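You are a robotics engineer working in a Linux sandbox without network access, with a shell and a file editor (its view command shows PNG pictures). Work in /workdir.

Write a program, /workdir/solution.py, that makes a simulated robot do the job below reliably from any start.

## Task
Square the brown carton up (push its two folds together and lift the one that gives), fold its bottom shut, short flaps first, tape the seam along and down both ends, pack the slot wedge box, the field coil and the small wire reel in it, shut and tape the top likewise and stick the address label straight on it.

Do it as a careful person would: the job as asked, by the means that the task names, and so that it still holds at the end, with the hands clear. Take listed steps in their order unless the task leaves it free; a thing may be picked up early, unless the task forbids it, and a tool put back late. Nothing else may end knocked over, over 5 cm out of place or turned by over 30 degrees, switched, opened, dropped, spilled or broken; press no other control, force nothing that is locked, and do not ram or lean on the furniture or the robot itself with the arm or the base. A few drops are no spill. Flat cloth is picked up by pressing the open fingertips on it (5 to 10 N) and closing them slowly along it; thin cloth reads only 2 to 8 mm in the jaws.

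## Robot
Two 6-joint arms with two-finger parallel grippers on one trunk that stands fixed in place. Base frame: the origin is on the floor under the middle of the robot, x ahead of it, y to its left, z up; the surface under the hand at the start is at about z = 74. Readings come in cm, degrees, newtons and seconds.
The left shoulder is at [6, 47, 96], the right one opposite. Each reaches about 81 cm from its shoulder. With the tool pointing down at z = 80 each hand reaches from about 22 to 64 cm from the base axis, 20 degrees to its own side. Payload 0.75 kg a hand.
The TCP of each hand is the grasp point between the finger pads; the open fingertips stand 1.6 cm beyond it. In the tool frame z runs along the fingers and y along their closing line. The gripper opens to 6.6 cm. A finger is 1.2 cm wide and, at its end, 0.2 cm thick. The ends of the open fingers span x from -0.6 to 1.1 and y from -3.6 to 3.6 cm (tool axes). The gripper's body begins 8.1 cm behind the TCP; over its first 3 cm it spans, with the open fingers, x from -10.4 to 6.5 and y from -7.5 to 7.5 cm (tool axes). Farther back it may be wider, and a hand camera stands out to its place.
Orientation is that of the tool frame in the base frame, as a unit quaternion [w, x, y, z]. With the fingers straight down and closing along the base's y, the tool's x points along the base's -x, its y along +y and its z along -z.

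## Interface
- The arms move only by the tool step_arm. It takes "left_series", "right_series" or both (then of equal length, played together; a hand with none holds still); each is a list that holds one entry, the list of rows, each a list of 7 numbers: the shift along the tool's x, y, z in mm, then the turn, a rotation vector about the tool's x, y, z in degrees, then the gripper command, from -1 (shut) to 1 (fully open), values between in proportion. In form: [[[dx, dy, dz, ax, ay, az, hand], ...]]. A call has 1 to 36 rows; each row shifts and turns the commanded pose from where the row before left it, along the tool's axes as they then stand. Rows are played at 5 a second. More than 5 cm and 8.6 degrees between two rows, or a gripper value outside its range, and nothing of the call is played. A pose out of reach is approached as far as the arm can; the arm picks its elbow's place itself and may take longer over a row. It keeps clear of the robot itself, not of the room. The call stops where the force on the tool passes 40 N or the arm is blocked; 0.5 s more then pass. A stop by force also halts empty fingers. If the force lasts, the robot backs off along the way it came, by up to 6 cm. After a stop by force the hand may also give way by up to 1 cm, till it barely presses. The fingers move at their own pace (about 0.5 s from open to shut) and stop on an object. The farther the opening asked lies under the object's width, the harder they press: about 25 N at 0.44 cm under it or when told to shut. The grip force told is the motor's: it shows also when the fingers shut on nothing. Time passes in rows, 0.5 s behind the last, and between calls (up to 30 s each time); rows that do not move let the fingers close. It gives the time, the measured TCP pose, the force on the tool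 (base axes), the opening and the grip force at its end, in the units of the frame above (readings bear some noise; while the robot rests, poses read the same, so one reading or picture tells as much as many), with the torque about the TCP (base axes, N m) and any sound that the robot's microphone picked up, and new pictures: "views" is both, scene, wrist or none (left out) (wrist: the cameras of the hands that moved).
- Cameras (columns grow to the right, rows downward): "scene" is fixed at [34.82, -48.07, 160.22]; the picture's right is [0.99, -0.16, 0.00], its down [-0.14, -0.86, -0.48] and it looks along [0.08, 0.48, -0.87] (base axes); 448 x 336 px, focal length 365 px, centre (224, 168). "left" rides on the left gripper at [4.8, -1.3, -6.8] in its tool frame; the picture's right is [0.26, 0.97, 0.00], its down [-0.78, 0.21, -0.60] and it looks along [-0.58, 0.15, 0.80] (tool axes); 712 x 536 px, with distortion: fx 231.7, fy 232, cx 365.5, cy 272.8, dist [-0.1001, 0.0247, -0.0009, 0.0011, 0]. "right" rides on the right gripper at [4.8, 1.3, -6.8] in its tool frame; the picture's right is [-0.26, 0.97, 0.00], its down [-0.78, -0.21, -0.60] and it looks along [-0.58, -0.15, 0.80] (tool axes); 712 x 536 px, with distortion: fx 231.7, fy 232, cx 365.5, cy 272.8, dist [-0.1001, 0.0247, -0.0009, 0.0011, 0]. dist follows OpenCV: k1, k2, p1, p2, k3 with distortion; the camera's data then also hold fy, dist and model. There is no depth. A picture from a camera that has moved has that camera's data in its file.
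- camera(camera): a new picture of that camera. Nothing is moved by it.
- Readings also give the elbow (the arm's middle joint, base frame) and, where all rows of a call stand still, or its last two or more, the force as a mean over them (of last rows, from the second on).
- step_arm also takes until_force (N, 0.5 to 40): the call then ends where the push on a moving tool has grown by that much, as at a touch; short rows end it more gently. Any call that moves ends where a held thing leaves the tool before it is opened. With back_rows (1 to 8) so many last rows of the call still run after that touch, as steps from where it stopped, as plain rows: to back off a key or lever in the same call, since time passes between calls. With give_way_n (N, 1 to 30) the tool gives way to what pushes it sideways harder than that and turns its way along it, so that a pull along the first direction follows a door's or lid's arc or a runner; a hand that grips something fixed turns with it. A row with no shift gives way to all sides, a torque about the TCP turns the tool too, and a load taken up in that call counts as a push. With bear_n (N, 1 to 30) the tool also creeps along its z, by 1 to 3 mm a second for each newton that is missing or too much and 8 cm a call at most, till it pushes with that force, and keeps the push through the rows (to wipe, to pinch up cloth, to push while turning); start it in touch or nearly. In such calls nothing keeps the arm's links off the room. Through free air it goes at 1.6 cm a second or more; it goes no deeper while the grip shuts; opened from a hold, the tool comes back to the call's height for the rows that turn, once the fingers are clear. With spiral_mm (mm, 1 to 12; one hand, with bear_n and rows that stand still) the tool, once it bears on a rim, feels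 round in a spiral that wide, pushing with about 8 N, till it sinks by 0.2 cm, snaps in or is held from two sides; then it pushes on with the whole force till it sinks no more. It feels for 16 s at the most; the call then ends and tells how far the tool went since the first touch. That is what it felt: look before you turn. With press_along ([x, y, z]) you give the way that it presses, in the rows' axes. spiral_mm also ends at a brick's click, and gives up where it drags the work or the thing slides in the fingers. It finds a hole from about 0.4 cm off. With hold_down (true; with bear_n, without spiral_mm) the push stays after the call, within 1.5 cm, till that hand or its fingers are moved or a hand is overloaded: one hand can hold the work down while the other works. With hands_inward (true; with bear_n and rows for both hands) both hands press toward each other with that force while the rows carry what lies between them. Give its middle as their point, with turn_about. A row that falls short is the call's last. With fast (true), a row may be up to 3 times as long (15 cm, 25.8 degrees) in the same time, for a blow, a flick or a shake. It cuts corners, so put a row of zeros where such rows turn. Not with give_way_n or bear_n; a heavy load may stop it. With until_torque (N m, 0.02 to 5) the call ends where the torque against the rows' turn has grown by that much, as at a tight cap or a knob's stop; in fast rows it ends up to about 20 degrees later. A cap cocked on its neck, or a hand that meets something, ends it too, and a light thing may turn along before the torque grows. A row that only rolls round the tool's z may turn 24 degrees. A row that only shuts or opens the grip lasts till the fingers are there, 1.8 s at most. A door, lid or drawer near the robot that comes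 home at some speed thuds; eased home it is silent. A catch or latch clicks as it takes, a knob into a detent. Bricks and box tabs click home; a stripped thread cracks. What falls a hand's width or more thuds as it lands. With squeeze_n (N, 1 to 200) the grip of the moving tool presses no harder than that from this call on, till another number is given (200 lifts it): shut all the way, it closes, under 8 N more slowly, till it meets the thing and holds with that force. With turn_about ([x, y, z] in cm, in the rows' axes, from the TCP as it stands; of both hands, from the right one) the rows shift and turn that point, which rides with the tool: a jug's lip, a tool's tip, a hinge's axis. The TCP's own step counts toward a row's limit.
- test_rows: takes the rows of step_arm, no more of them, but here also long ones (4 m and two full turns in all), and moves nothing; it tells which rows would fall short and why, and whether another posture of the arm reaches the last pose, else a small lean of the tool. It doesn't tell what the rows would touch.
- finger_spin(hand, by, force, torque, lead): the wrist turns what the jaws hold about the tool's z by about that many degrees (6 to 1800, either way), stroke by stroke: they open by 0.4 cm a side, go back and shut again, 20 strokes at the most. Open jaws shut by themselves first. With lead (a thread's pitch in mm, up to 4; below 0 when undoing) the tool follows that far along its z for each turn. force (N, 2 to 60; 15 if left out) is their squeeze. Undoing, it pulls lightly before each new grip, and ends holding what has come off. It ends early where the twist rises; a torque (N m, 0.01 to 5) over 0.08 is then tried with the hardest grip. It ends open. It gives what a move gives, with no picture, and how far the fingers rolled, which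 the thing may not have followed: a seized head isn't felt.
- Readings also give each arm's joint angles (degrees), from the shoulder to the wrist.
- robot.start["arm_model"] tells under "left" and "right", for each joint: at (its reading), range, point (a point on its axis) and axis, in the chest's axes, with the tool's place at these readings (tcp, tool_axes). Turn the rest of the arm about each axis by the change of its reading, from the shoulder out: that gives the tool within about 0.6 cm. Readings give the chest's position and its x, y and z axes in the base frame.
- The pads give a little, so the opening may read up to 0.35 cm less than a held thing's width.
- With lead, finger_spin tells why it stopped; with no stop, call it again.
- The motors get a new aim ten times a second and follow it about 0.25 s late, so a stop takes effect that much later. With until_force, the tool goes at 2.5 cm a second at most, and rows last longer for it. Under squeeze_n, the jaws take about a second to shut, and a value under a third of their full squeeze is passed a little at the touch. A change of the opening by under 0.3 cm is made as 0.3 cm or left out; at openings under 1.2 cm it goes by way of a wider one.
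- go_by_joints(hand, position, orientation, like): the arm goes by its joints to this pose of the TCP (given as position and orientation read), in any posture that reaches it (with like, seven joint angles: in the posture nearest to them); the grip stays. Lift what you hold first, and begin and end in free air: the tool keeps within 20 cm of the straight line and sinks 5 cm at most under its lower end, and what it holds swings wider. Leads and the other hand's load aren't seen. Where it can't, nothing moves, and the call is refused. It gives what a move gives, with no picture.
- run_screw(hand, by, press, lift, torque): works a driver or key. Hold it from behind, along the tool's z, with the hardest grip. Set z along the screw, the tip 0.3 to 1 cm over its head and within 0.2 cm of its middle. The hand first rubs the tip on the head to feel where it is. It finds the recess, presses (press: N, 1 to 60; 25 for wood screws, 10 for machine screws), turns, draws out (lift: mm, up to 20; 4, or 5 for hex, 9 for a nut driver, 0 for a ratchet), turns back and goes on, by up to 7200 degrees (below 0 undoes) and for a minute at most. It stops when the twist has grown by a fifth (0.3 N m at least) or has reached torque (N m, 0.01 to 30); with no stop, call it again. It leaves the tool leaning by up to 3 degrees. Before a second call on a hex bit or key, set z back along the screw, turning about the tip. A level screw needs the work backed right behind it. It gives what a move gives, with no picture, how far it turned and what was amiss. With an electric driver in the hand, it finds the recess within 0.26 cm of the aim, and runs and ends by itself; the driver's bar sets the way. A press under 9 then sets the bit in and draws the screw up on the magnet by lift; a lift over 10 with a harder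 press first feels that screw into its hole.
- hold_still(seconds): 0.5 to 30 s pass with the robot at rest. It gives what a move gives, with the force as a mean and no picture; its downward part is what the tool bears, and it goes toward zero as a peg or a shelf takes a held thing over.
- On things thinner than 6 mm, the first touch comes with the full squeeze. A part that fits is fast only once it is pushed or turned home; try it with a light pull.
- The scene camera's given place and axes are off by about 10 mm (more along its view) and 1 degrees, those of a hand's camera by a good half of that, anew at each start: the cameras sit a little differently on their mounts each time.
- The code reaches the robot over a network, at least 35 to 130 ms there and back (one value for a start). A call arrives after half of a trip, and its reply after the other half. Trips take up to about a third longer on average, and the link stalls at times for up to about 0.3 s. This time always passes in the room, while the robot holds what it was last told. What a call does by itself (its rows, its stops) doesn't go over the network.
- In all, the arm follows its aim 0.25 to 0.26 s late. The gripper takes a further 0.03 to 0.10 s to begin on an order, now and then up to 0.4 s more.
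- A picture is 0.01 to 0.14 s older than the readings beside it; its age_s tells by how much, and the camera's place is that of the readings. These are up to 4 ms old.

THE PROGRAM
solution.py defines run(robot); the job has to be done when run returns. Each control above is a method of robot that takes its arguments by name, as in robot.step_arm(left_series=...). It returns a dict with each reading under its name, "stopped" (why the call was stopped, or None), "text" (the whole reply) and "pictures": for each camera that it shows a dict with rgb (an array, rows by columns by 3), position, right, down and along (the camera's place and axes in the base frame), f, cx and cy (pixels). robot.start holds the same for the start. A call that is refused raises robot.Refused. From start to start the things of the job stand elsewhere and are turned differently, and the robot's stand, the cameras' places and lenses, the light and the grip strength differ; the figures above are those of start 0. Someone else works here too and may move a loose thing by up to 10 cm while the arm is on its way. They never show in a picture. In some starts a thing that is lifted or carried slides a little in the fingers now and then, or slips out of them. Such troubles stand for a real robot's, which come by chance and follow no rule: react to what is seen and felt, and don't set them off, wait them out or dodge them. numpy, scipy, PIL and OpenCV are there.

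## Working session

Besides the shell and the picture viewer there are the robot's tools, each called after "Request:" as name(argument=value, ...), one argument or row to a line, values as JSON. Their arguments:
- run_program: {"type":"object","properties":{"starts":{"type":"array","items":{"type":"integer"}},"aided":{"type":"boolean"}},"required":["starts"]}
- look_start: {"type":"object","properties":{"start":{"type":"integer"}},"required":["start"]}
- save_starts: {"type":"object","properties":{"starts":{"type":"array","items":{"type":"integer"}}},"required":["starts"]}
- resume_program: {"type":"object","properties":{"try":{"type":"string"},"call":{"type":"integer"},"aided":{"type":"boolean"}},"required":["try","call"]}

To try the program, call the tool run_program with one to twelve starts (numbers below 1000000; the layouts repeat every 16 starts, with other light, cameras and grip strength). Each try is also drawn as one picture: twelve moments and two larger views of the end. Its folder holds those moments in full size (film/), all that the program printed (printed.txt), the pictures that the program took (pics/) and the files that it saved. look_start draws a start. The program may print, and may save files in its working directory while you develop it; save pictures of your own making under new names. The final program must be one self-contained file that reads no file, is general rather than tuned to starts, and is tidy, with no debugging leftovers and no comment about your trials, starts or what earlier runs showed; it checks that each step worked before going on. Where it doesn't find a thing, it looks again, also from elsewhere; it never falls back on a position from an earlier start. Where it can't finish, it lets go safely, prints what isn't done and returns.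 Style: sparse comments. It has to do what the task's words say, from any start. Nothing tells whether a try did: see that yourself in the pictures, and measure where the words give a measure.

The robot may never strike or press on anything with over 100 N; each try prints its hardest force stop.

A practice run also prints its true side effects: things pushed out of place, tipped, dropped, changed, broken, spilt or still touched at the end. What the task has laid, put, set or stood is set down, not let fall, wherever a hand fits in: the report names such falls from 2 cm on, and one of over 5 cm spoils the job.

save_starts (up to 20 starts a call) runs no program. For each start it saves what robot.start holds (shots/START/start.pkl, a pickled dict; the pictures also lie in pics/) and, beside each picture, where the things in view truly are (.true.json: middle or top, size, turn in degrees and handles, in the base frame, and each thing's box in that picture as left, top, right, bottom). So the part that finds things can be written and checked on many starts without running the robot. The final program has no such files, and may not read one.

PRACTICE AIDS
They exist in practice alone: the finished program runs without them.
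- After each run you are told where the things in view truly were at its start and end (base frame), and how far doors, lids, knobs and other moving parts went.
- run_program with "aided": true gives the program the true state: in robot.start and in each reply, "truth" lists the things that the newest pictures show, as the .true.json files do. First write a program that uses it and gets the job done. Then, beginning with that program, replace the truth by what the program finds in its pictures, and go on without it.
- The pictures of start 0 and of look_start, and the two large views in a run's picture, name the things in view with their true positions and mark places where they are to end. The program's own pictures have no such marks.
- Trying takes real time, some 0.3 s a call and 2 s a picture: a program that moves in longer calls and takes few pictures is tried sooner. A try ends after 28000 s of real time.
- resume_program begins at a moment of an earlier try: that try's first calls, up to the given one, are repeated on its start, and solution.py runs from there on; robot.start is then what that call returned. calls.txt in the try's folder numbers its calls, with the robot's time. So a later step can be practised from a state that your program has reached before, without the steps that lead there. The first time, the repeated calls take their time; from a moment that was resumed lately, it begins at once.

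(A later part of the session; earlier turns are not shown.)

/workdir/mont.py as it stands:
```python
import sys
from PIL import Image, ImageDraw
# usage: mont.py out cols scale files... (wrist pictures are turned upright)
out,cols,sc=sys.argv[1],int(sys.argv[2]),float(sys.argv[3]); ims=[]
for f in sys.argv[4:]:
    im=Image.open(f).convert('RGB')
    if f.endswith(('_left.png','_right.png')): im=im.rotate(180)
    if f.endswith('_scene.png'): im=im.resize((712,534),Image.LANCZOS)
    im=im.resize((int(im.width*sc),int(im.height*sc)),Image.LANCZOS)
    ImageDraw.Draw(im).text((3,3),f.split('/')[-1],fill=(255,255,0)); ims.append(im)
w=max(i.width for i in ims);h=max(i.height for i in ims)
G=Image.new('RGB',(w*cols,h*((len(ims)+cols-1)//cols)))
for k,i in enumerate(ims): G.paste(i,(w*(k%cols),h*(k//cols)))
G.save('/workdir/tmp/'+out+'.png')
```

View /workdir/tmp/a.png

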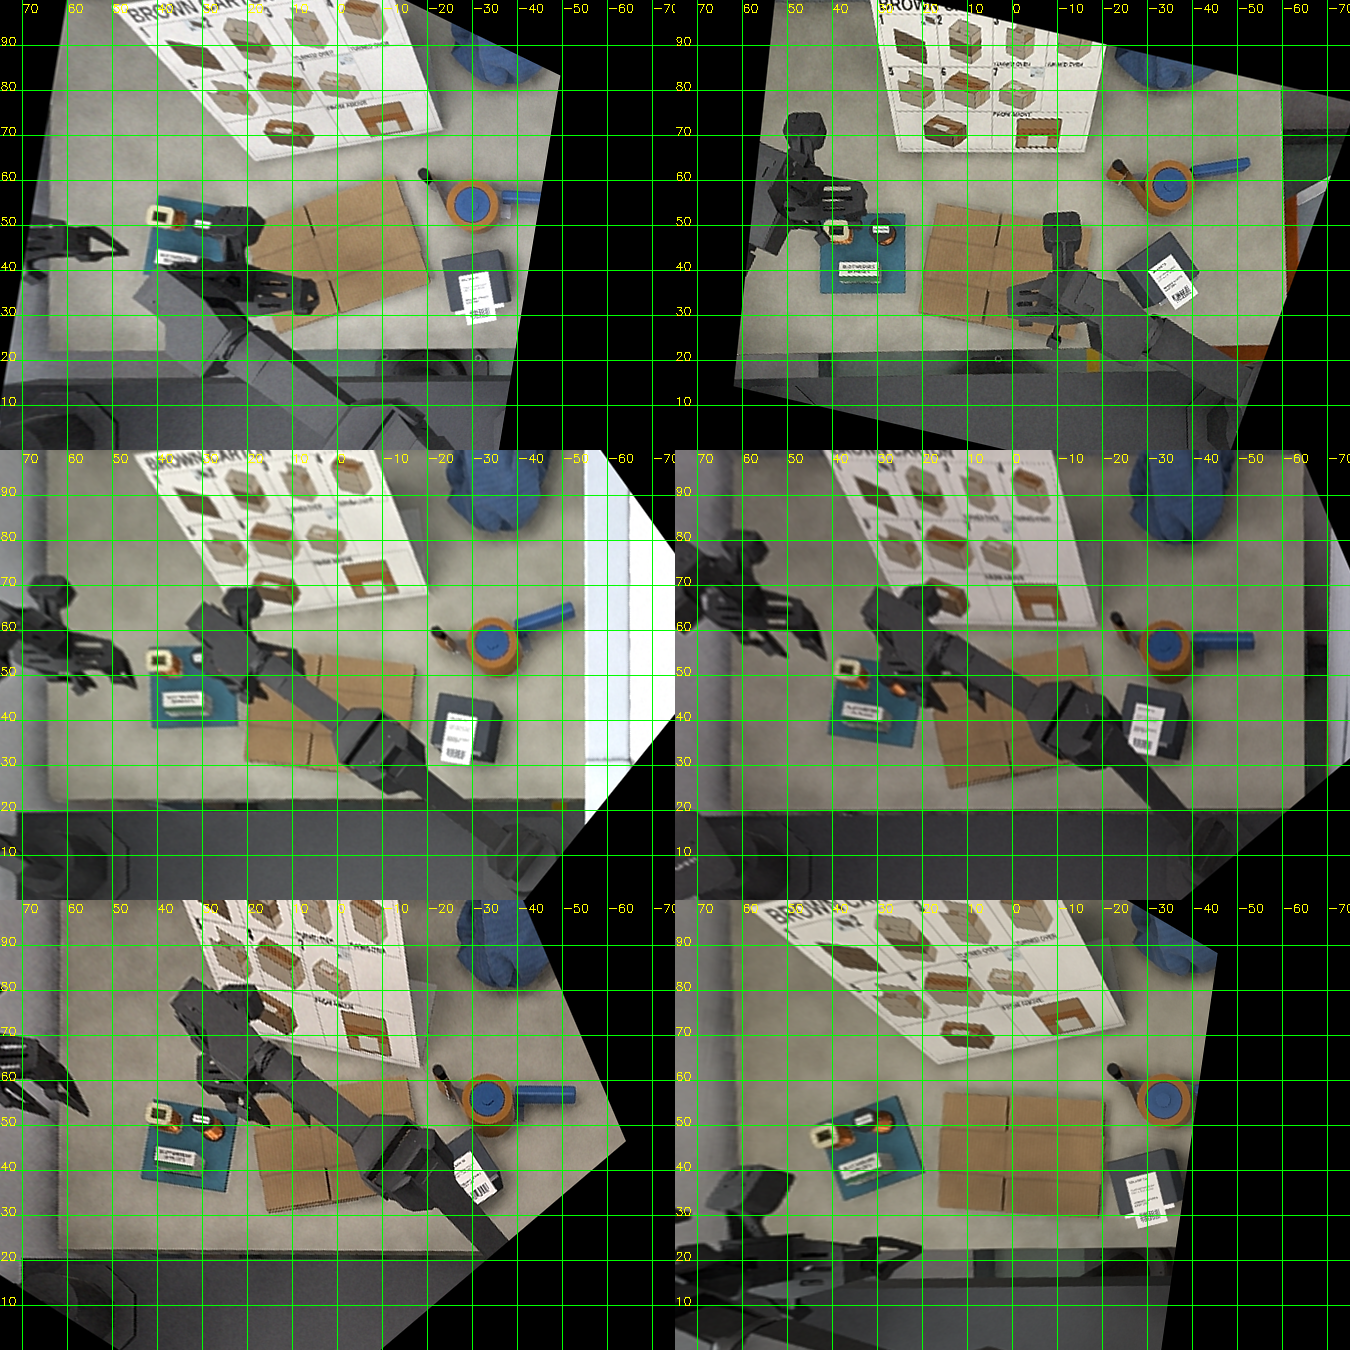

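```bash
cd /workdir
cat > core.py <<'EOF'
import numpy as np
import cv2
from scipy.spatial.transform import Rotation

HANDS = ("left", "right")
X, Y, Z = np.eye(3)
DOWN = np.diag([-1.0, 1.0, -1.0])


class Failed(Exception):
    pass


# ---------------------------------------------------------------- geometry

def vec(*a):
    return np.array(a, float)


def unit(v):
    v = np.asarray(v, float)
    return v / np.linalg.norm(v)


def rot(axis, degrees):
    return Rotation.from_rotvec(unit(axis) * degrees, degrees=True).as_matrix()


def rotvec(R):
    return Rotation.from_matrix(R).as_rotvec(degrees=True)


def from_rotvec(v):
    return Rotation.from_rotvec(v, degrees=True).as_matrix()


def heading(v):
    return np.degrees(np.arctan2(v[1], v[0]))


def wrap(a, period=360.0):
    return (a + period / 2) % period - period / 2


def tool(z, y):
    """Tool axes with the fingers along z, closing as nearly as possible along y."""
    z = unit(z)
    y = unit(y - z * np.dot(y, z))
    return np.column_stack([np.cross(y, z), y, z])


class Pose:
    def __init__(self, p=(0, 0, 0), R=np.eye(3)):
        self.p, self.R = np.array(p, float), np.array(R, float)

    def __matmul__(self, o):
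        if isinstance(o, Pose):
            return Pose(self.p + self.R @ o.p, self.R @ o.R)
        return self.p + np.asarray(o, float) @ self.R.T

    def __add__(self, shift):
        return Pose(self.p + shift, self.R)

    def inv(self):
        return Pose(-self.R.T @ self.p, self.R.T)

    def back(self, cm):
        return self + self.R[:, 2] * -cm

    def turned(self, axis, degrees, about=None):
        about = self.p if about is None else about
        Q = rot(axis, degrees)
        return Pose(about + Q @ (self.p - about), Q @ self.R)

    def toward(self, o, t):
        return Pose(self.p + t * (o.p - self.p), self.R @ from_rotvec(t * rotvec(self.R.T @ o.R)))

    def gap(self, o):
        return np.linalg.norm(o.p - self.p), np.linalg.norm(rotvec(self.R.T @ o.R))


# ---------------------------------------------------------------- arms

UPPER, UPPER_BEND, FORE, HAND_LEN = 30.59, 11.2, 30.0, 20.0
LIMITS = np.array([[-175, 175], [-104, 70], [2, 178], [-175, 175], [-105, 126], [-175, 175]], float)


def side(hand):
    return 1 if hand == "left" else -1


def shoulder(hand):
    return vec(6, 47 * side(hand), 96)


def joints_for(hand, pose, near):
    """Joint angles that reach the pose, on the wrist branch next to `near`."""
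    s = -side(hand)
    w = pose.p - HAND_LEN * pose.R[:, 2] - shoulder(hand)
    d = np.linalg.norm(w)
    if d > UPPER + FORE - 0.05:
        return None
    az = heading(w)
    slope = np.degrees(np.arctan2(np.hypot(w[0], w[1]), w[2]))
    a = np.degrees(np.arccos(np.clip((UPPER ** 2 + d * d - FORE ** 2) / (2 * UPPER * d), -1, 1)))
    b = np.degrees(np.arccos(np.clip((FORE ** 2 + d * d - UPPER ** 2) / (2 * FORE * d), -1, 1)))
    q2 = slope - a - UPPER_BEND
    M = (rot(Z, az) @ rot(Y, slope + b)).T @ pose.R
    bend = np.degrees(np.arccos(np.clip(M[2, 2], -1, 1)))
    r1, r2 = heading(M[:, 2]), np.degrees(np.arctan2(M[2, 1], -M[2, 0]))
    both = [vec(s * az, q2, slope + b - q2, wrap(s * r1 + k), m * bend, wrap(s * r2 + k))
            for k, m in ((0, 1), (180, -1))]
    for q in both:
        q[[3, 5]] = near[[3, 5]] + wrap(q[[3, 5]] - near[[3, 5]])
    return min(both, key=lambda q: np.abs(q - near)[3:].sum())


def joint_room(q):
    return -99.0 if q is None else float(np.minimum(q - LIMITS[:, 0], LIMITS[:, 1] - q).min())


def grip_for(width):
    return float(np.clip(width / 3.3 - 1, -1, 1))


class Rig:
    """Keeps the commanded pose of both hands and turns poses into rows."""

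    def __init__(self, robot):
        self.robot = robot
        self.last = robot.start
        self.aim = {h: self.at(h) for h in HANDS}
        self.grip = {h: 1.0 for h in HANDS}

    def at(self, hand):
        w, x, y, z = self.last[hand + "_orientation"]
        return Pose(self.last[hand + "_position"], Rotation.from_quat([x, y, z, w]).as_matrix())

    def joints(self, hand):
        return np.delete(np.array(self.last[hand + "_joint angles"], float), 2)

    def width(self, hand):
        return self.last[hand + "_gripper_width"]

    def force(self, hand):
        return np.array(self.last[hand + "_wrist_force"], float)

    def call(self, name, **kw):
        self.last = getattr(self.robot, name)(**kw)
        return self.last

    def move(self, speed=12.0, spin=40.0, rest=0, views="none", **kw):
        """Play waypoints (left=..., right=...): each a Pose, a grip value or (Pose, grip)."""
        ways = {h: kw.pop(h) for h in HANDS if h in kw}
        ways = {h: w if isinstance(w, list) else [w] for h, w in ways.items() if w is not None}
        now = {h: (self.aim[h], self.grip[h]) for h in ways}
        steps = {h: [] for h in ways}
        for i in range(max(map(len, ways.values()))):
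            goal, n = {}, 1
            for h, w in ways.items():
                item = w[min(i, len(w) - 1)]
                if isinstance(item, Pose):
                    item = (item, now[h][1])
                elif not isinstance(item, tuple):
                    item = (now[h][0], item)
                goal[h] = item
                cm, deg = now[h][0].gap(item[0])
                n = max(n, int(np.ceil(max(cm * 5 / min(speed, 24), deg * 5 / min(spin, 42)) - 1e-6)))
            for h in ways:
                steps[h] += [(now[h][0].toward(goal[h][0], (k + 1) / n), goal[h][1]) for k in range(n)]
            now = goal
        for h in ways:
            steps[h] += [now[h]] * rest
        total = len(next(iter(steps.values())))
        size = int(np.ceil(total / np.ceil(total / 36)))
        for i in range(0, total, size):
            reply = self.play({h: s[i:i + size] for h, s in steps.items()},
                              views=views if i + size >= total else "none", **kw)
            if reply["stopped"]:
                break
        return reply

    def play(self, steps, **kw):
        for h, chunk in steps.items():
            rows, prev = [], self.aim[h]
            for pose, grip in chunk:
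                d = prev.inv() @ pose
                rows.append([float(v) for v in (*(10 * d.p), *rotvec(d.R), grip)])
                prev = pose
            kw[h + "_series"] = [rows]
        reply = self.call("step_arm", **kw)
        for h, chunk in steps.items():
            self.aim[h], self.grip[h] = chunk[-1]
            if reply["stopped"] or "short" in reply["text"] or "bear_n" in kw or "give_way_n" in kw:
                self.aim[h] = self.at(h)
        return reply

    def jump(self, hand, pose, like=None):
        x, y, z, w = Rotation.from_matrix(pose.R).as_quat()
        kw = {} if like is None else {"like": [float(v) for v in np.insert(like, 2, 0)]}
        self.call("go_by_joints", hand=hand, position=[float(v) for v in pose.p],
                  orientation=[float(v) for v in (w, x, y, z)], **kw)
        self.aim[hand] = pose

    def settle(self, tries=2, tol=0.15, **goals):
        """Correct the commands until the readings are at the goals."""
        for _ in range(tries):
            off = {h: g for h, g in goals.items()
                   if self.at(h).gap(g)[0] > tol or self.at(h).gap(g)[1] > 6 * tol}
            if not off:
                break
            self.move(**{h: Pose(self.aim[h].p + g.p - self.at(h).p, g.R @ self.at(h).R.T @ self.aim[h].R)
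                         for h, g in off.items()})

    def picture(self, camera):
        return self.robot.camera(camera=camera)["pictures"][camera]
EOF
cat > dev.py <<'EOF'
"""Development harness: logging, checkpoints."""
import sys, os, pickle, time, glob
sys.path.insert(0, '/workdir')
import numpy as np
from core import *
np.set_printoptions(precision=1, suppress=True, linewidth=200)
STD = ('clock','left_','right_','chest','right joints','left joints')
def f1(v): return '[' + ' '.join('%.1f' % x for x in v) + ']'

class Spy:
    def __init__(s, robot, n0=0):
        s._r = robot; s.n = n0; s.start = robot.start; s.Refused = robot.Refused; s.rig = None; s.truth = {}
        s.quiet = False; s.npic = 0; s.log = []
        s._truth(robot.start)
    def _truth(s, r):
        s.fresh = {t['name'].replace('brown carton ', ''): t for t in r.get('truth', [])}
        s.truth.update(s.fresh)
    def __getattr__(s, name):
        fn = getattr(s._r, name)
        def w(**kw):
            r = fn(**kw); s.n += 1
            if r.get('pictures'):
                s._truth(r)
                for c, p in r['pictures'].items():
                    pickle.dump(dict(pic=p, read={k: v for k, v in r.items() if k not in ('pictures', 'text')}), open('p%03d_%s.pkl' % (s.n, c), 'wb'))
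            hs = [h for h in HANDS if h + '_series' in kw or kw.get('hand') == h]
            extra = [l for l in r['text'].split('\n') if not l.startswith(STD)]
            out = '#%d %s t=%s' % (s.n, name.replace('step_arm', 'mv'), r.get('clock'))
            if name == 'camera': out += ' ' + kw['camera']; extra = []
            for h in hs:
                out += ' | %s%s F%s T%s w%.1f' % (h[0].upper(), f1(r[h + '_position']), f1(r[h + '_wrist_force']), '[%.2f %.2f %.2f]' % tuple(r[h + '_wrist_torque']), r[h + '_gripper_width'])
            if not s.quiet or r.get('stopped'): print(out, *[e[:200] for e in extra if not e.startswith('pictures')], flush=True)
            return r
        return w
    def angles(s):
        return ' '.join('%s=%.0f' % (''.join(w[0] if i else w[:2] for i, w in enumerate(k.split())), t['now']) for k, t in sorted(s.fresh.items()) if 'now' in t) + ' | ' + ' '.join('%s %s yaw %.0f tilt %.0f' % (k[-6:], f1(t['centre']), t['yaw'], t['tilt']) for k, t in s.fresh.items() if k in ('brown carton', 'blue tape gun'))

def begin(robot, resume=None):
    """resume=(run folder prefix, checkpoint name)"""
    if resume is None:
        spy = Spy(robot); rig = Rig(spy); rig.mem = {}
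    else:
        d = pickle.load(open(glob.glob('/workdir/runs/%s*/ck_%s.pkl' % resume)[0], 'rb'))
        spy = Spy(robot, d['n']); rig = Rig.__new__(Rig); rig.__dict__.update(d['rig']); rig.robot = spy
        spy.truth = {**d['truth'], **spy.truth}
    return rig, spy

def ck(rig, name):
    d = {k: v for k, v in rig.__dict__.items() if k != 'robot'}
    d['last'] = {k: v for k, v in d['last'].items() if k != 'pictures'}
    pickle.dump(dict(n=rig.robot.n, rig=d, truth=rig.robot.truth), open('ck_%s.pkl' % name, 'wb'))
    print('== checkpoint', name, 'call', rig.robot.n, flush=True)

def err(rig, h):
    a, m = rig.aim[h], rig.at(h)
    return '%s err %s %s q %s' % (h, f1(m.p - a.p), f1(rotvec(m.R @ a.R.T)), np.round(rig.joints(h)))

def look(rig, *cams):
    for c in cams or ('scene',): rig.picture(c)
    print('   ', rig.robot.angles(), flush=True)
EOF
cat > solution.py <<'EOF'
import sys; sys.path.insert(0,'/workdir')
from exp import run
EOF
cat > exp.py <<'EOF'
from dev import *
def run(robot):
    g,spy=begin(robot)
    g.move(left=Pose([35,35,102],DOWN),right=Pose([40,-25,100],DOWN),speed=20)
    look(g)
    T=spy.truth
    yaw=T['brown carton']['yaw']; u=rot(Z,yaw)@X   # toward the right fold
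    v=rot(Z,90)@u
    c=vec(*T['brown carton']['centre']); c[2]=74
    lf=c-10.5*u; rf=c+(10.5+14.8)*u
    print(lf,rf)
    RL=tool(-Z+0.3*u,v); RR=tool(-Z-0.3*u,-v)
    print(RL,RR)
    tip=lambda p,R: Pose(p-1.6*R[:,2],R)
    L=tip(lf-2*u+3*Z,RL); R=tip(rf+2*u+3*Z,RR)
    print(joints_for('left',L,g.joints('left')),joints_for('right',R,g.joints('right')))
    g.move(left=[L+10*Z,L],right=[R+10*Z,R])
    g.settle(left=L,right=R)
    print(err(g,'left'),err(g,'right'))
    look(g,'left','right','scene')
    ck(g,'a')
    for h in HANDS:
        for k in range(8):
            g.move(**{h:g.aim[h]+-0.5*Z},speed=2)
            print(err(g,h))
    look(g,'left','right','scene')
    ck(g,'b')
EOF
python3 -c "
from core import *
import pickle
s=pickle.load(open('shots/0/start.pkl','rb'))
class R: start=s
g=Rig(R)
for h in HANDS: print(joints_for(h,g.at(h),g.joints(h)),g.joints(h))
"
```

```text
[3.10744230e+01 1.51179837e+01 8.64421026e+01 1.99301417e-02
 7.93635515e+01 3.08414037e+01] [31.1 15.1 86.5  0.  79.4 30.8]
[54.62315607 28.74626242 63.24866549 -0.09343432 88.92418115 54.281886  ] [54.6 28.8 63.3  0.  89.  54.3]
```

Request:
run_program(
  starts=[10],
  aided=true,
)

```text
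start 10: the program ran to its end; ended at 24 s after 26 calls; force stops 1, the hardest at 40 N; side effects: pk label feed is still touched; picture: runs/004_start10/film.png
truly, at the start (base frame, cm): brown carton middle [44.3, 7.2, 74.2], turned -88.0 degrees; slot wedge box middle [40.8, 30.8, 76.1], turned -87.0 degrees; brown carton inside top [39.8, 7.0, 81.8], turned -88.0 degrees; field coil middle [49.5, 36.1, 76.2], turned -87.0 degrees; small wire reel middle [50.0, 26.3, 76.5], turned -87.0 degrees; address label middle [35.6, -31.9, 81.5], turned -89.0 degrees; brown carton back bottom flap middle [36.0, -8.2, 75.1], turned to 0.0 degrees (shut 90.0, open 0.0); brown carton back wall middle [44.9, -7.8, 75.1], turned to 178.0 degrees (shut 90.0, open 0.0); brown carton right wall middle [45.0, -10.8, 74.4], turned to 2.0 degrees (shut 90.0, open 0.0); brown carton front bottom flap middle [35.4, 6.8, 74.2], turned to 0.0 degrees (shut 90.0, open 0.0); brown carton left bottom flap middle [35.7, 9.8, 74.8], turned to 0.0 degrees (shut 90.0, open 0.0); brown carton left wall middle [44.2, 10.2, 74.8], turned to 2.0 degrees (shut 90.0, open 0.0); brown carton back top flap middle [53.8, -7.5, 75.1], turned to 0.0 degrees (shut 90.0, open 0.0); brown carton front top flap middle [53.2, 7.5, 74.2], turned to 0.0 degrees (shut 90.0, open 0.0); label feeder middle [38.9, -31.8, 77.7], turned -89.0 degrees; brown carton left top flap middle [52.7, 10.5, 74.8], turned to 0.0 degrees (shut 90.0, open 0.0)
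truly, at the end (base frame, cm): brown carton middle [44.3, 7.2, 74.2], turned -88.0 degrees; slot wedge box middle [40.8, 30.8, 76.1], turned -87.0 degrees; brown carton inside top [39.8, 7.0, 81.8], turned -88.0 degrees; field coil middle [49.5, 36.1, 76.2], turned -87.0 degrees; small wire reel middle [50.0, 26.3, 76.5], turned -87.0 degrees; address label middle [35.6, -31.9, 81.5], turned -89.0 degrees; brown carton right wall middle [45.0, -10.8, 74.4], turned to 2.0 degrees (shut 90.0, open 0.0); brown carton left wall middle [44.2, 10.2, 74.8], turned to 2.0 degrees (shut 90.0, open 0.0); packing board middle [45.6, 31.1, 74.3], turned -87.0 degrees; brown carton back wall middle [44.9, -7.8, 75.1], turned to 178.0 degrees (shut 90.0, open 0.0); brown carton right top flap middle [53.5, -10.5, 74.4], turned to -0.0 degrees (shut 90.0, open 0.0); brown carton left bottom flap middle [35.7, 9.8, 74.8], turned to 0.0 degrees (shut 90.0, open 0.0); brown carton left top flap middle [52.7, 10.5, 74.8], turned to 0.0 degrees (shut 90.0, open 0.0); label feeder middle [38.9, -31.8, 77.7], turned -89.0 degrees; brown carton back top flap middle [53.8, -7.5, 75.1], turned to 0.0 degrees (shut 90.0, open 0.0); brown carton back bottom flap middle [36.0, -8.2, 75.1], turned to 0.0 degrees (shut 90.0, open 0.0)
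truly, parts that move: brown carton back bottom flap turns from 90 (shut) to 0 (open) degrees: 0 at the start, 0 to 0 on the way, 0 at the end; brown carton back wall turns from 90 (shut) to 0 (open) degrees: 178 at the start, 178 to 178 on the way, 178 at the end; brown carton right wall turns from 90 (shut) to 0 (open) degrees: 2 at the start, 2 to 2 on the way, 2 at the end; brown carton front bottom flap turns from 90 (shut) to 0 (open) degrees: 0 at the start, 0 to 0 on the way, 0 at the end; brown carton left bottom flap turns from 90 (shut) to 0 (open) degrees: 0 at the start, 0 to 0 on the way, 0 at the end; brown carton left wall turns from 90 (shut) to 0 (open) degrees: 2 at the start, 2 to 2 on the way, 2 at the end; brown carton back top flap turns from 90 (shut) to 0 (open) degrees: 0 at the start, 0 to 0 on the way, 0 at the end; brown carton front top flap turns from 90 (shut) to 0 (open) degrees: 0 at the start, 0 to 0 on the way, 0 at the end
.  24.  38. -77.]
#12 mv t=11.9 | L[43.7 20.1 75.8] F[-2.6 2.0 5.4] T[0.14 0.30 -0.19] w6.6
left err [0.1 -0.1 0.3] [-0.2 0.2 0.1] q [ 29.  36. 100.  24.  38. -77.]
#13 mv t=12.9 | L[43.7 20.1 75.8] F[-6.3 5.7 15.8] T[0.24 0.74 -0.26] w6.6
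left err [0.2 -0.1 0.8] [-0.5 0.1 0.1] q [ 29.  36. 100.  25.  38. -78.]
#14 mv t=13.9 | L[43.8 20.1 75.8] F[-11.2 9.9 25.9] T[0.39 1.01 -0.37] w6.6
left err [0.2 -0.1 1.3] [-0.5 0.2 0.1] q [ 29.  36. 100.  25.  38. -78.]
#15 mv t=15.2 | L[43.7 20.2 75.8] F[-1.0 0.1 2.0] T[-0.04 0.09 0.10] w6.6 stops so far: 1, the hardest at 40 N stopped in row 2 (left hand): the force on the tool passed its limit at 40 N (the readings are from after the stop); the commanded pose is now the measured one
left err [0.0 0.0 0.0] [0.0 0.0 0.0] q [ 29.  36. 100.  25.  38. -78.]
#16 mv t=16.2 | R[45.4 -20.5 78.4] F[0.9 0.8 4.4] T[-0.17 0.26 0.16] w6.6 stops so far: 1, the hardest at 40 N
right err [0.3 0.4 0.9] [1.0 -1.0 0.4] q [ 28.  35.  97.  22.  43. -80.]
#17 mv t=17.2 | R[45.4 -20.5 77.9] F[-1.6 -1.1 3.7] T[-0.14 0.08 0.12] w6.6 stops so far: 1, the hardest at 40 N
right err [0.4 0.4 0.9] [1.0 -1.0 0.2] q [ 28.  35.  97.  22.  42. -81.]
#18 mv t=18.2 | R[45.2 -20.5 77.3] F[-4.1 -2.4 4.8] T[-0.15 0.28 0.18] w6.6 stops so far: 1, the hardest at 40 N
right err [0.1 0.4 0.8] [0.9 -0.5 0.4] q [ 28.  36.  97.  23.  42. -81.]
#19 mv t=19.2 | R[45.2 -20.5 76.8] F[-3.9 -2.0 5.0] T[-0.17 0.24 0.18] w6.6 stops so far: 1, the hardest at 40 N
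right err [0.1 0.4 0.8] [1.0 -0.5 0.3] q [ 28.  37.  97.  23.  41. -81.]
#20 mv t=20.2 | R[45.2 -20.5 76.3] F[-6.2 -3.3 6.7] T[-0.24 0.13 0.06] w6.6 stops so far: 1, the hardest at 40 N
right err [0.1 0.4 0.9] [1.0 -0.4 0.4] q [ 28.  37.  97.  23.  41. -82.]
#21 mv t=21.2 | R[45.3 -20.5 76.3] F[-10.7 -5.8 15.3] T[-0.97 0.06 -0.07] w6.6 stops so far: 1, the hardest at 40 N
right err [0.2 0.4 1.4] [1.1 -0.5 -0.3] q [ 28.  37.  97.  24.  41. -81.]
#22 mv t=22.2 | R[45.5 -20.5 76.3] F[-14.6 -8.2 25.6] T[-1.52 -0.11 -0.40] w6.6 stops so far: 1, the hardest at 40 N
right err [0.5 0.4 1.9] [1.4 -0.5 -1.5] q [ 28.  37.  97.  24.  40. -81.]
#23 mv t=23.2 | R[45.6 -20.5 76.3] F[-17.0 -10.1 31.6] T[-1.76 -0.18 -0.60] w6.6 stops so far: 1, the hardest at 40 N
right err [0.6 0.4 2.4] [1.5 -0.7 -2.3] q [ 28.  37.  97.  24.  40. -80.]
#24 camera t=None left
#25 camera t=None right
#26 camera t=None scene
    babf=0 batf=0 baw=178 lebf=0 letf=0 lew=2 ritf=-0 riw=2 | carton [44.3 7.2 74.2] yaw -88 tilt 0
== checkpoint b call 26
```

```bash
cd /workdir; cat > mont.py <<'EOF'
import sys,glob,pickle
from PIL import Image, ImageDraw
# usage: mont.py run cols scale [call numbers | a-b]  -> tmp/a.png (wrist pictures are turned upright)
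run=glob.glob('/workdir/runs/%03d_*'%int(sys.argv[1]))[0]; cols,sc=int(sys.argv[2]),float(sys.argv[3]); ims=[]
fs=sorted(glob.glob(run+'/p[0-9]*.pkl'),key=lambda f:int(f.split('/')[-1][1:].split('_')[0]))
num=lambda f:int(f.split('/')[-1][1:].split('_')[0])
sel=[]
for a in sys.argv[4:]:
    if a.isalpha(): sel=[f for f in (sel or fs) if a in f.split('/')[-1]]; continue
    lo,hi=(a.split('-')*2)[:2] if '-' in a else (a,a)
    sel+=[f for f in fs if int(lo)<=num(f)<=int(hi)]
for f in sel or fs:
    im=Image.fromarray(pickle.load(open(f,'rb'))['pic']['rgb'])
    if 'scene' not in f: im=im.rotate(180)
    im=im.resize((int(712*sc),int(536*sc)),Image.LANCZOS)
    ImageDraw.Draw(im).text((3,3),f.split('/')[-1][1:-4],fill=(255,255,0),font_size=16); ims.append(im)
w=max(i.width for i in ims);h=max(i.height for i in ims)
G=Image.new('RGB',(w*cols,h*((len(ims)+cols-1)//cols)))
for k,i in enumerate(ims): G.paste(i,(w*(k%cols),h*(k//cols)))
G.save('/workdir/tmp/a.png')
EOF
sed -i 's/or "short" in reply\["text"\]/or "now the measured" in reply["text"]/' core.py
sed -i "s/STD = (/STD = ('stops so far',/" dev.py
head -30 runs/004_start10/printed.txt | cut -c1-200; python3 mont.py 4 3 0.8 3-30
```

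```text
#1 mv t=1.6 | L[35.1 34.9 101.8] F[8.9 -3.9 3.7] T[0.19 0.24 0.01] w6.6 | R[40.0 -25.0 99.5] F[10.4 7.3 1.3] T[-0.23 0.21 -0.02] w6.6
#2 camera t=None scene
    babf=0 batf=0 baw=178 frbf=0 lebf=0 lew=2 riw=2 | carton [44.3 7.2 74.2] yaw -88 tilt 0 pe gun [57.3 -39.9 76.9] yaw 82 tilt 0
[43.9 17.7 74. ] [ 45.2 -18.1  74. ]
[[-0.   1.   0. ]
 [ 1.   0.  -0.3]
 [-0.3  0.  -1. ]] [[ 0.  -1.  -0. ]
 [-1.  -0.   0.3]
 [-0.3  0.  -1. ]]
[ 29.3  32.6 100.3  22.2  40.5 -74.9] [ 27.7  34.5  96.4  22.   43.8 -79.6]
#3 mv t=5.7 | L[44.1 20.1 79.1] F[2.2 -0.9 4.5] T[0.14 0.27 -0.17] w6.6 | R[45.5 -20.2 79.1] F[1.0 0.3 4.0] T[-0.16 0.21 0.18] w6.6
#4 mv t=6.5 | L[43.9 20.1 78.5] F[-1.4 0.3 3.9] T[0.01 -0.23 0.04] w6.6 | R[45.2 -20.4 78.5] F[1.0 0.2 3.8] T[-0.03 0.31 0.01] w6.6
left err [0.3 -0.1 0.5] [-0.3 -0.4 0.2] q [ 29.  33. 100.  23.  40. -75.] right err [0.2 0.5 0.6] [1.2 -0.5 0.2] q [ 28.  34.  97.  22.  43. -80.]
#5 camera t=None left
#6 camera t=None right
#7 camera t=None scene
    babf=0 baw=178 lebf=0 letf=0 lew=2 ribf=-0 ritf=-0 riw=2 | carton [44.3 7.2 74.2] yaw -88 tilt 0
== checkpoint a call 7
#8 mv t=7.8 | L[43.7 20.1 77.9] F[0.7 0.9 4.5] T[0.14 0.30 -0.15] w6.6
left err [0.2 -0.1 0.4] [-0.2 0.0 0.1] q [ 29.  33. 100.  23.  40. -76.]
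#9 mv t=8.8 | L[43.8 20.1 77.4] F[0.9 1.1 5.1] T[0.15 0.27 -0.18] w6.6
left err [0.2 -0.1 0.4] [-0.2 0.0 0.1] q [ 29.  34. 100.  23.  39. -76.]
#10 mv t=9.8 | L[43.8 20.1 76.9] F[0.0 0.6 4.8] T[0.14 0.31 -0.18] w6.6
left err [0.2 -0.1 0.4] [-0.2 0.0 0.0] q [ 29.  35. 100.  24.  39. -76.]
#11 mv t=10.9 | L[43.7 20.1 76.4] F[-1.0 0.8 4.7] T[0.12 0.27 -0.13] w6.6
left err [0.2 -0.1 0.4] [-0.3 0.1 0.1] q [ 29.  35. 100.  24.  38. -77.]
#12 mv t=11.9 | L[43.7 20.1 75.8] F[-2.6 2.0 5.4] T[0.14 0.30 -0.19] w6.6
left err [0.1 -0.1 0.3] [-0.2 0.2 0.1] q [ 29.  36. 100.  24.  38. -77.]
#13 mv t=12.9 | L[43.7 20.1 75.8] F[-6.3 5.7 15.8] T[0.24 0.74 -0.26] w6.6
left err [0.2 -0.1 0.8] [-0.5 0.1 0.1] q [ 29.  36. 100.  25.  38. -78.]
```

View /workdir/tmp/a.png

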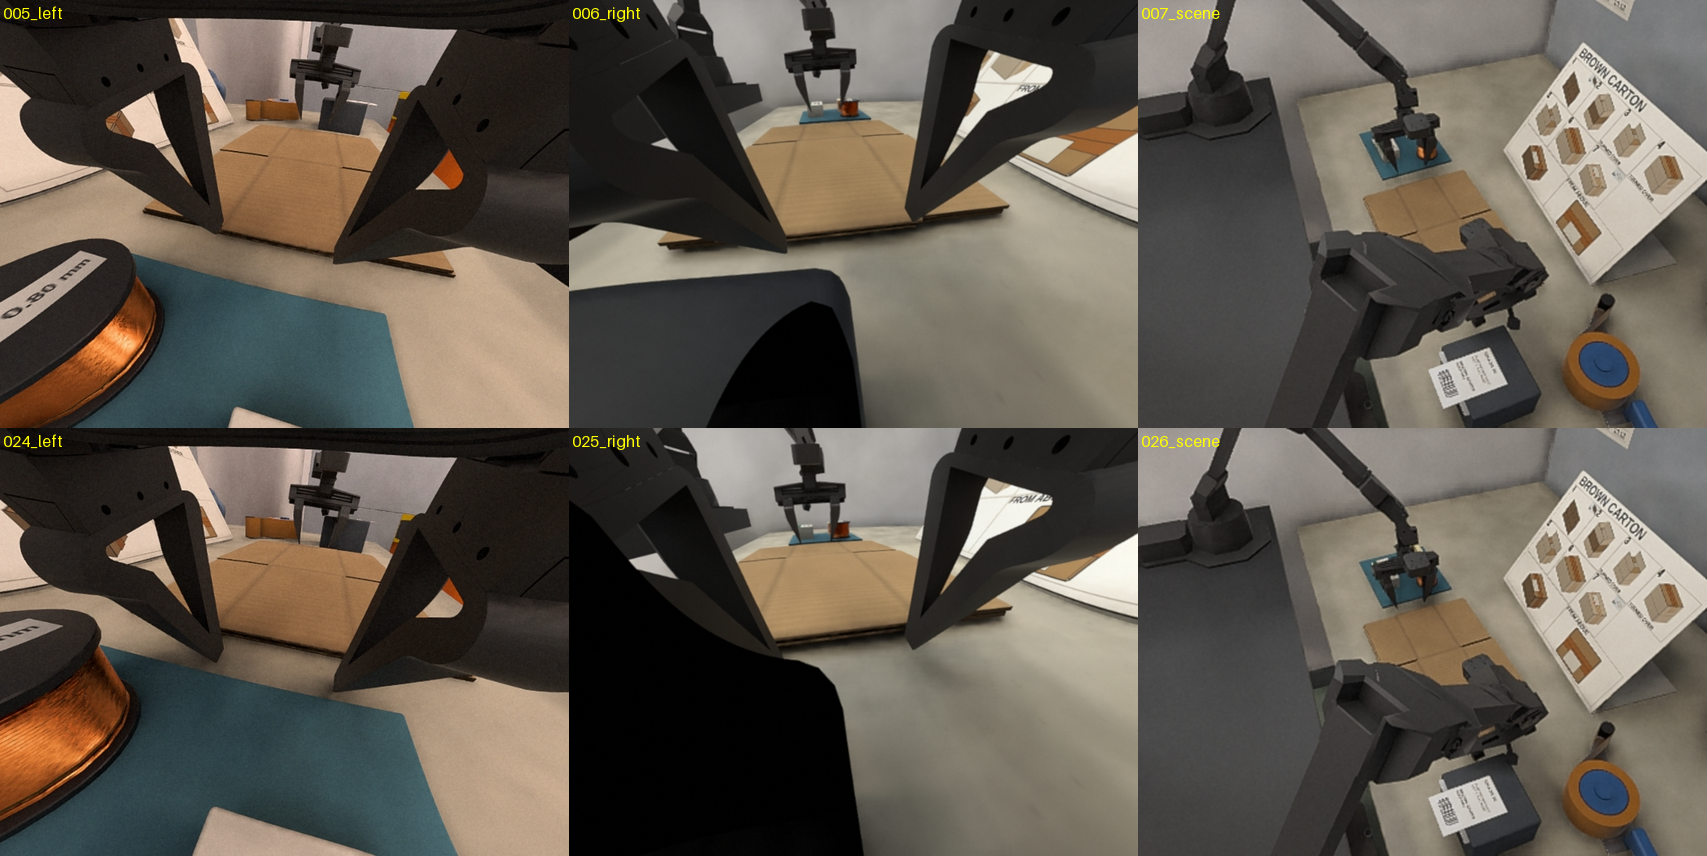

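```bash
cd /workdir; cat > exp.py <<'EOF'
from dev import *
def tipat(p,R,off=(0,0,1.6)): return Pose(p-R@vec(*off),R)
def run(robot):
    g,spy=begin(robot)
    spy.quiet=True
    g.move(left=Pose([35,35,102],DOWN),right=Pose([40,-25,100],DOWN),speed=20)
    look(g)
    T=spy.truth
    yaw=T['brown carton']['yaw']; u=rot(Z,yaw)@X   # toward the right fold
    v=rot(Z,90)@u
    c=vec(*T['brown carton']['centre']); c[2]=74
    lf=c-10.5*u; hinge=c+10.5*u
    RL=tool(-Z+0.35*u,v)
    def RR(t): return tool(rot(v,t)@-Z,-u)
    print(RR(15))
    off=(0,-3.3,1.6)
    L=tipat(lf-1.5*u+.4*Z,RL); R=tipat(hinge+16.3*u+.3*Z,RR(15),off)
    g.move(left=[L+10*Z,L+Z],right=[R+10*Z,R+Z])
    g.settle(left=L,right=R)
    print(err(g,'left'),err(g,'right'))
    spy.quiet=False
    ck(g,'a')
    g.move(left=g.aim['left']+1.0*u-0.3*Z,speed=2)
    r0=g.aim['right']
    g.move(right=r0+-1.5*u,speed=2); look(g)
    g.move(right=r0+-2*u,speed=2); look(g,'scene','right')
    for a in (10,20,40,60,90):
        p=hinge+14.8*(np.cos(np.radians(a))*u+np.sin(np.radians(a))*Z)
        g.move(right=tipat(p-min(2,0.5+a/20)*Z-0.3*u,RR(15),off),speed=4); look(g)
    look(g,'left','right')
    ck(g,'b')
    g.move(right=g.aim['right']+3*u,speed=4); look(g)
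    g.move(right=g.aim['right']+4*u+6*Z,speed=4); look(g)
    g.call('hold_still',seconds=5); look(g)
EOF
```

```text
(no output)
```

Request:
run_program(
  starts=[10],
  aided=true,
)

```text
start 10: the program crashed; ended at 7 s after 5 calls; force stops 0; side effects: none; picture: runs/005_start10/film.png
truly, at the start (base frame, cm): brown carton middle [44.3, 7.2, 74.2], turned -88.0 degrees; slot wedge box middle [40.8, 30.8, 76.1], turned -87.0 degrees; brown carton inside top [39.8, 7.0, 81.8], turned -88.0 degrees; field coil middle [49.5, 36.1, 76.2], turned -87.0 degrees; small wire reel middle [50.0, 26.3, 76.5], turned -87.0 degrees; address label middle [35.6, -31.9, 81.5], turned -89.0 degrees; brown carton back bottom flap middle [36.0, -8.2, 75.1], turned to 0.0 degrees (shut 90.0, open 0.0); brown carton back wall middle [44.9, -7.8, 75.1], turned to 178.0 degrees (shut 90.0, open 0.0); brown carton right wall middle [45.0, -10.8, 74.4], turned to 2.0 degrees (shut 90.0, open 0.0); brown carton front bottom flap middle [35.4, 6.8, 74.2], turned to 0.0 degrees (shut 90.0, open 0.0); brown carton left bottom flap middle [35.7, 9.8, 74.8], turned to 0.0 degrees (shut 90.0, open 0.0); brown carton left wall middle [44.2, 10.2, 74.8], turned to 2.0 degrees (shut 90.0, open 0.0); brown carton back top flap middle [53.8, -7.5, 75.1], turned to 0.0 degrees (shut 90.0, open 0.0); brown carton front top flap middle [53.2, 7.5, 74.2], turned to 0.0 degrees (shut 90.0, open 0.0); label feeder middle [38.9, -31.8, 77.7], turned -89.0 degrees; brown carton left top flap middle [52.7, 10.5, 74.8], turned to 0.0 degrees (shut 90.0, open 0.0)
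truly, at the end (base frame, cm): brown carton middle [44.3, 7.2, 74.2], turned -88.0 degrees; slot wedge box middle [40.8, 30.8, 76.1], turned -87.0 degrees; brown carton inside top [39.8, 7.0, 81.8], turned -88.0 degrees; field coil middle [49.5, 36.1, 76.2], turned -87.0 degrees; small wire reel middle [50.0, 26.3, 76.5], turned -87.0 degrees; address label middle [35.6, -31.9, 81.5], turned -89.0 degrees; brown carton back wall middle [44.9, -7.8, 75.1], turned to 178.0 degrees (shut 90.0, open 0.0); brown carton left wall middle [44.2, 10.2, 74.8], turned to 2.0 degrees (shut 90.0, open 0.0); packing board middle [45.6, 31.1, 74.3], turned -87.0 degrees; brown carton back bottom flap middle [36.0, -8.2, 75.1], turned to 0.0 degrees (shut 90.0, open 0.0); brown carton back top flap middle [53.8, -7.5, 75.1], turned to 0.0 degrees (shut 90.0, open 0.0); brown carton left top flap middle [52.7, 10.5, 74.8], turned to 0.0 degrees (shut 90.0, open 0.0); brown carton left bottom flap middle [35.7, 9.8, 74.8], turned to 0.0 degrees (shut 90.0, open 0.0); brown carton front top flap middle [53.2, 7.5, 74.2], turned to 0.0 degrees (shut 90.0, open 0.0); brown carton front bottom flap middle [35.4, 6.8, 74.2], turned to 0.0 degrees (shut 90.0, open 0.0); label feeder middle [38.9, -31.8, 77.7], turned -89.0 degrees
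truly, parts that move: brown carton back bottom flap turns from 90 (shut) to 0 (open) degrees: 0 at the start, 0 to 0 on the way, 0 at the end; brown carton back wall turns from 90 (shut) to 0 (open) degrees: 178 at the start, 178 to 178 on the way, 178 at the end; brown carton right wall turns from 90 (shut) to 0 (open) degrees: 2 at the start, 2 to 2 on the way, 2 at the end; brown carton front bottom flap turns from 90 (shut) to 0 (open) degrees: 0 at the start, 0 to 0 on the way, 0 at the end; brown carton left bottom flap turns from 90 (shut) to 0 (open) degrees: 0 at the start, 0 to 0 on the way, 0 at the end; brown carton left wall turns from 90 (shut) to 0 (open) degrees: 2 at the start, 2 to 2 on the way, 2 at the end; brown carton back top flap turns from 90 (shut) to 0 (open) degrees: 0 at the start, 0 to 0 on the way, 0 at the end; brown carton front top flap turns from 90 (shut) to 0 (open) degrees: 0 at the start, 0 to 0 on the way, 0 at the end
    babf=0 batf=0 baw=178 frbf=0 lebf=0 lew=2 riw=2 | carton [44.3 7.2 74.2] yaw -88 tilt 0 pe gun [57.3 -39.9 76.9] yaw 82 tilt 0
[[-1.  -0.  -0. ]
 [-0.   1.   0.3]
 [-0.   0.3 -1. ]]
left err [0.3 0.0 0.5] [-0.3 -0.2 0.1] q [ 29.  36. 101.  28.  36. -82.] right err [0.0 0.5 0.5] [0.9 -0.2 0.2] q [32. 40. 91. 19. 44. 17.]
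== checkpoint a call 5
Traceback (most recent call last):
  File "/workdir/exp.py", line 23, in run
    g.move(left=g.aim['left']+1.0*u-0.3*Z,speed=2)
                ~~~~~~~~~~~~~~~~~~~^~~~~~
TypeError: unsupported operand type(s) for -: 'Pose' and 'float'
```

```bash
cd /workdir; python3 - <<'EOF'
s=open('core.py').read()
s=s.replace('''    def inv(self):''','''    def __sub__(self, shift):
        return Pose(self.p - shift, self.R)

    def inv(self):''')
open('core.py','w').write(s)
EOF
cat > dry.py <<'EOF'
"""Offline dry run of exp.py on ideal kinematics: python3 dry.py START"""
import sys, os, json, pickle, io, contextlib, traceback
sys.path.insert(0,'/workdir')
import dev, core
from core import *
class Mock:
    class Refused(Exception): pass
    def __init__(s,i):
        s.start=pickle.load(open(f'/workdir/shots/{i}/start.pkl','rb')); T={}
        for c in ('scene','left','right'):
            for t in json.load(open(f'/workdir/shots/{i}/pics/000_{c}.true.json'))['things']: T[t['name']]=t
        s.start['truth']=list(T.values()); s.r=dict(s.start); s.r['text']=''; s.pics=s.r.pop('pictures'); s.n=0; s.rows=0
        s.load(s.start)
    def load(s,r):
        s.r.update({k:v for k,v in r.items() if k not in('pictures','text')}); s.P={};s.q={}
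        for h in HANDS:
            w,x,y,z=r[h+'_orientation']; s.P[h]=Pose(r[h+'_position'],Rotation.from_quat([x,y,z,w]).as_matrix()); s.q[h]=np.delete(r[h+'_joint angles'],2)
    def out(s):
        s.n+=1; s.r['stopped']=None
        for h in HANDS:
            x,y,z,w=Rotation.from_matrix(s.P[h].R).as_quat(); s.r[h+'_position']=list(s.P[h].p); s.r[h+'_orientation']=[w,x,y,z]; s.r[h+'_joint angles']=list(np.insert(s.q[h],2,0))
        return dict(s.r)
    def step_arm(s,**kw):
        for h in HANDS:
            worst=(99,); jump=0
            for row in kw.get(h+'_series',[[]])[0]:
                assert np.linalg.norm(row[:3])<=50.01 and np.linalg.norm(row[3:6])<=8.6
                s.P[h]=s.P[h]@Pose(vec(*row[:3])/10,from_rotvec(row[3:6])); q=joints_for(h,s.P[h],s.q[h]); m=joint_room(q)
                if m<worst[0]: worst=(m,s.P[h].p,q)
                if q is not None: jump=max(jump,abs(q-s.q[h]).max()); s.q[h]=q
                s.r[h+'_gripper_width']=3.3*(row[6]+1)
            if worst[0]<4 or jump>22: print('DRY call',s.n+1,h,'room/pos/q',*worst,'jump %.0f'%jump,file=sys.stderr)
        s.rows+=max(len(kw.get(h+'_series',[[]])[0]) for h in HANDS)
        return s.out()
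    def go_by_joints(s,hand,position,orientation,like=None):
        w,x,y,z=orientation; s.P[hand]=Pose(position,Rotation.from_quat([x,y,z,w]).as_matrix())
        q=joints_for(hand,s.P[hand],s.q[hand] if like is None else np.delete(like,2))
        if joint_room(q)<3: print('DRY jump',hand,q,file=sys.stderr)
        if q is not None: s.q[hand]=q
        return s.out()
    def hold_still(s,**kw): return s.out()
    def test_rows(s,**kw): return s.out()
    def camera(s,camera): s.n+=1; return dict(text='',pictures={camera:s.pics[camera]},truth=s.start['truth'])
if __name__=='__main__':
    os.makedirs('/workdir/tmp/dry',exist_ok=True); os.chdir('/workdir/tmp/dry')
    m=Mock(int(sys.argv[1])); b=dev.begin
    def begin(robot,resume=None):
        g,spy=b(robot,resume)
        if resume:
            m.load(g.last); m.n=spy.n; m.P=dict(g.aim); d=pickle.load(open(dev.glob.glob('/workdir/runs/%s*/ck_%s.pkl'%resume)[0],'rb'))
            spy.truth=d['truth']; m.start['truth']=list(d['truth'].values()); print('resume at call',spy.n,file=sys.stderr)
        return g,spy
    dev.begin=begin
    import exp
    with contextlib.redirect_stdout(io.StringIO() if len(sys.argv)<3 else sys.stdout): exp.run(m)
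    print('dry ok: calls',m.n,'rows',m.rows)
EOF
python3 dry.py 10
```

```text
dry ok: calls 28 rows 73
```

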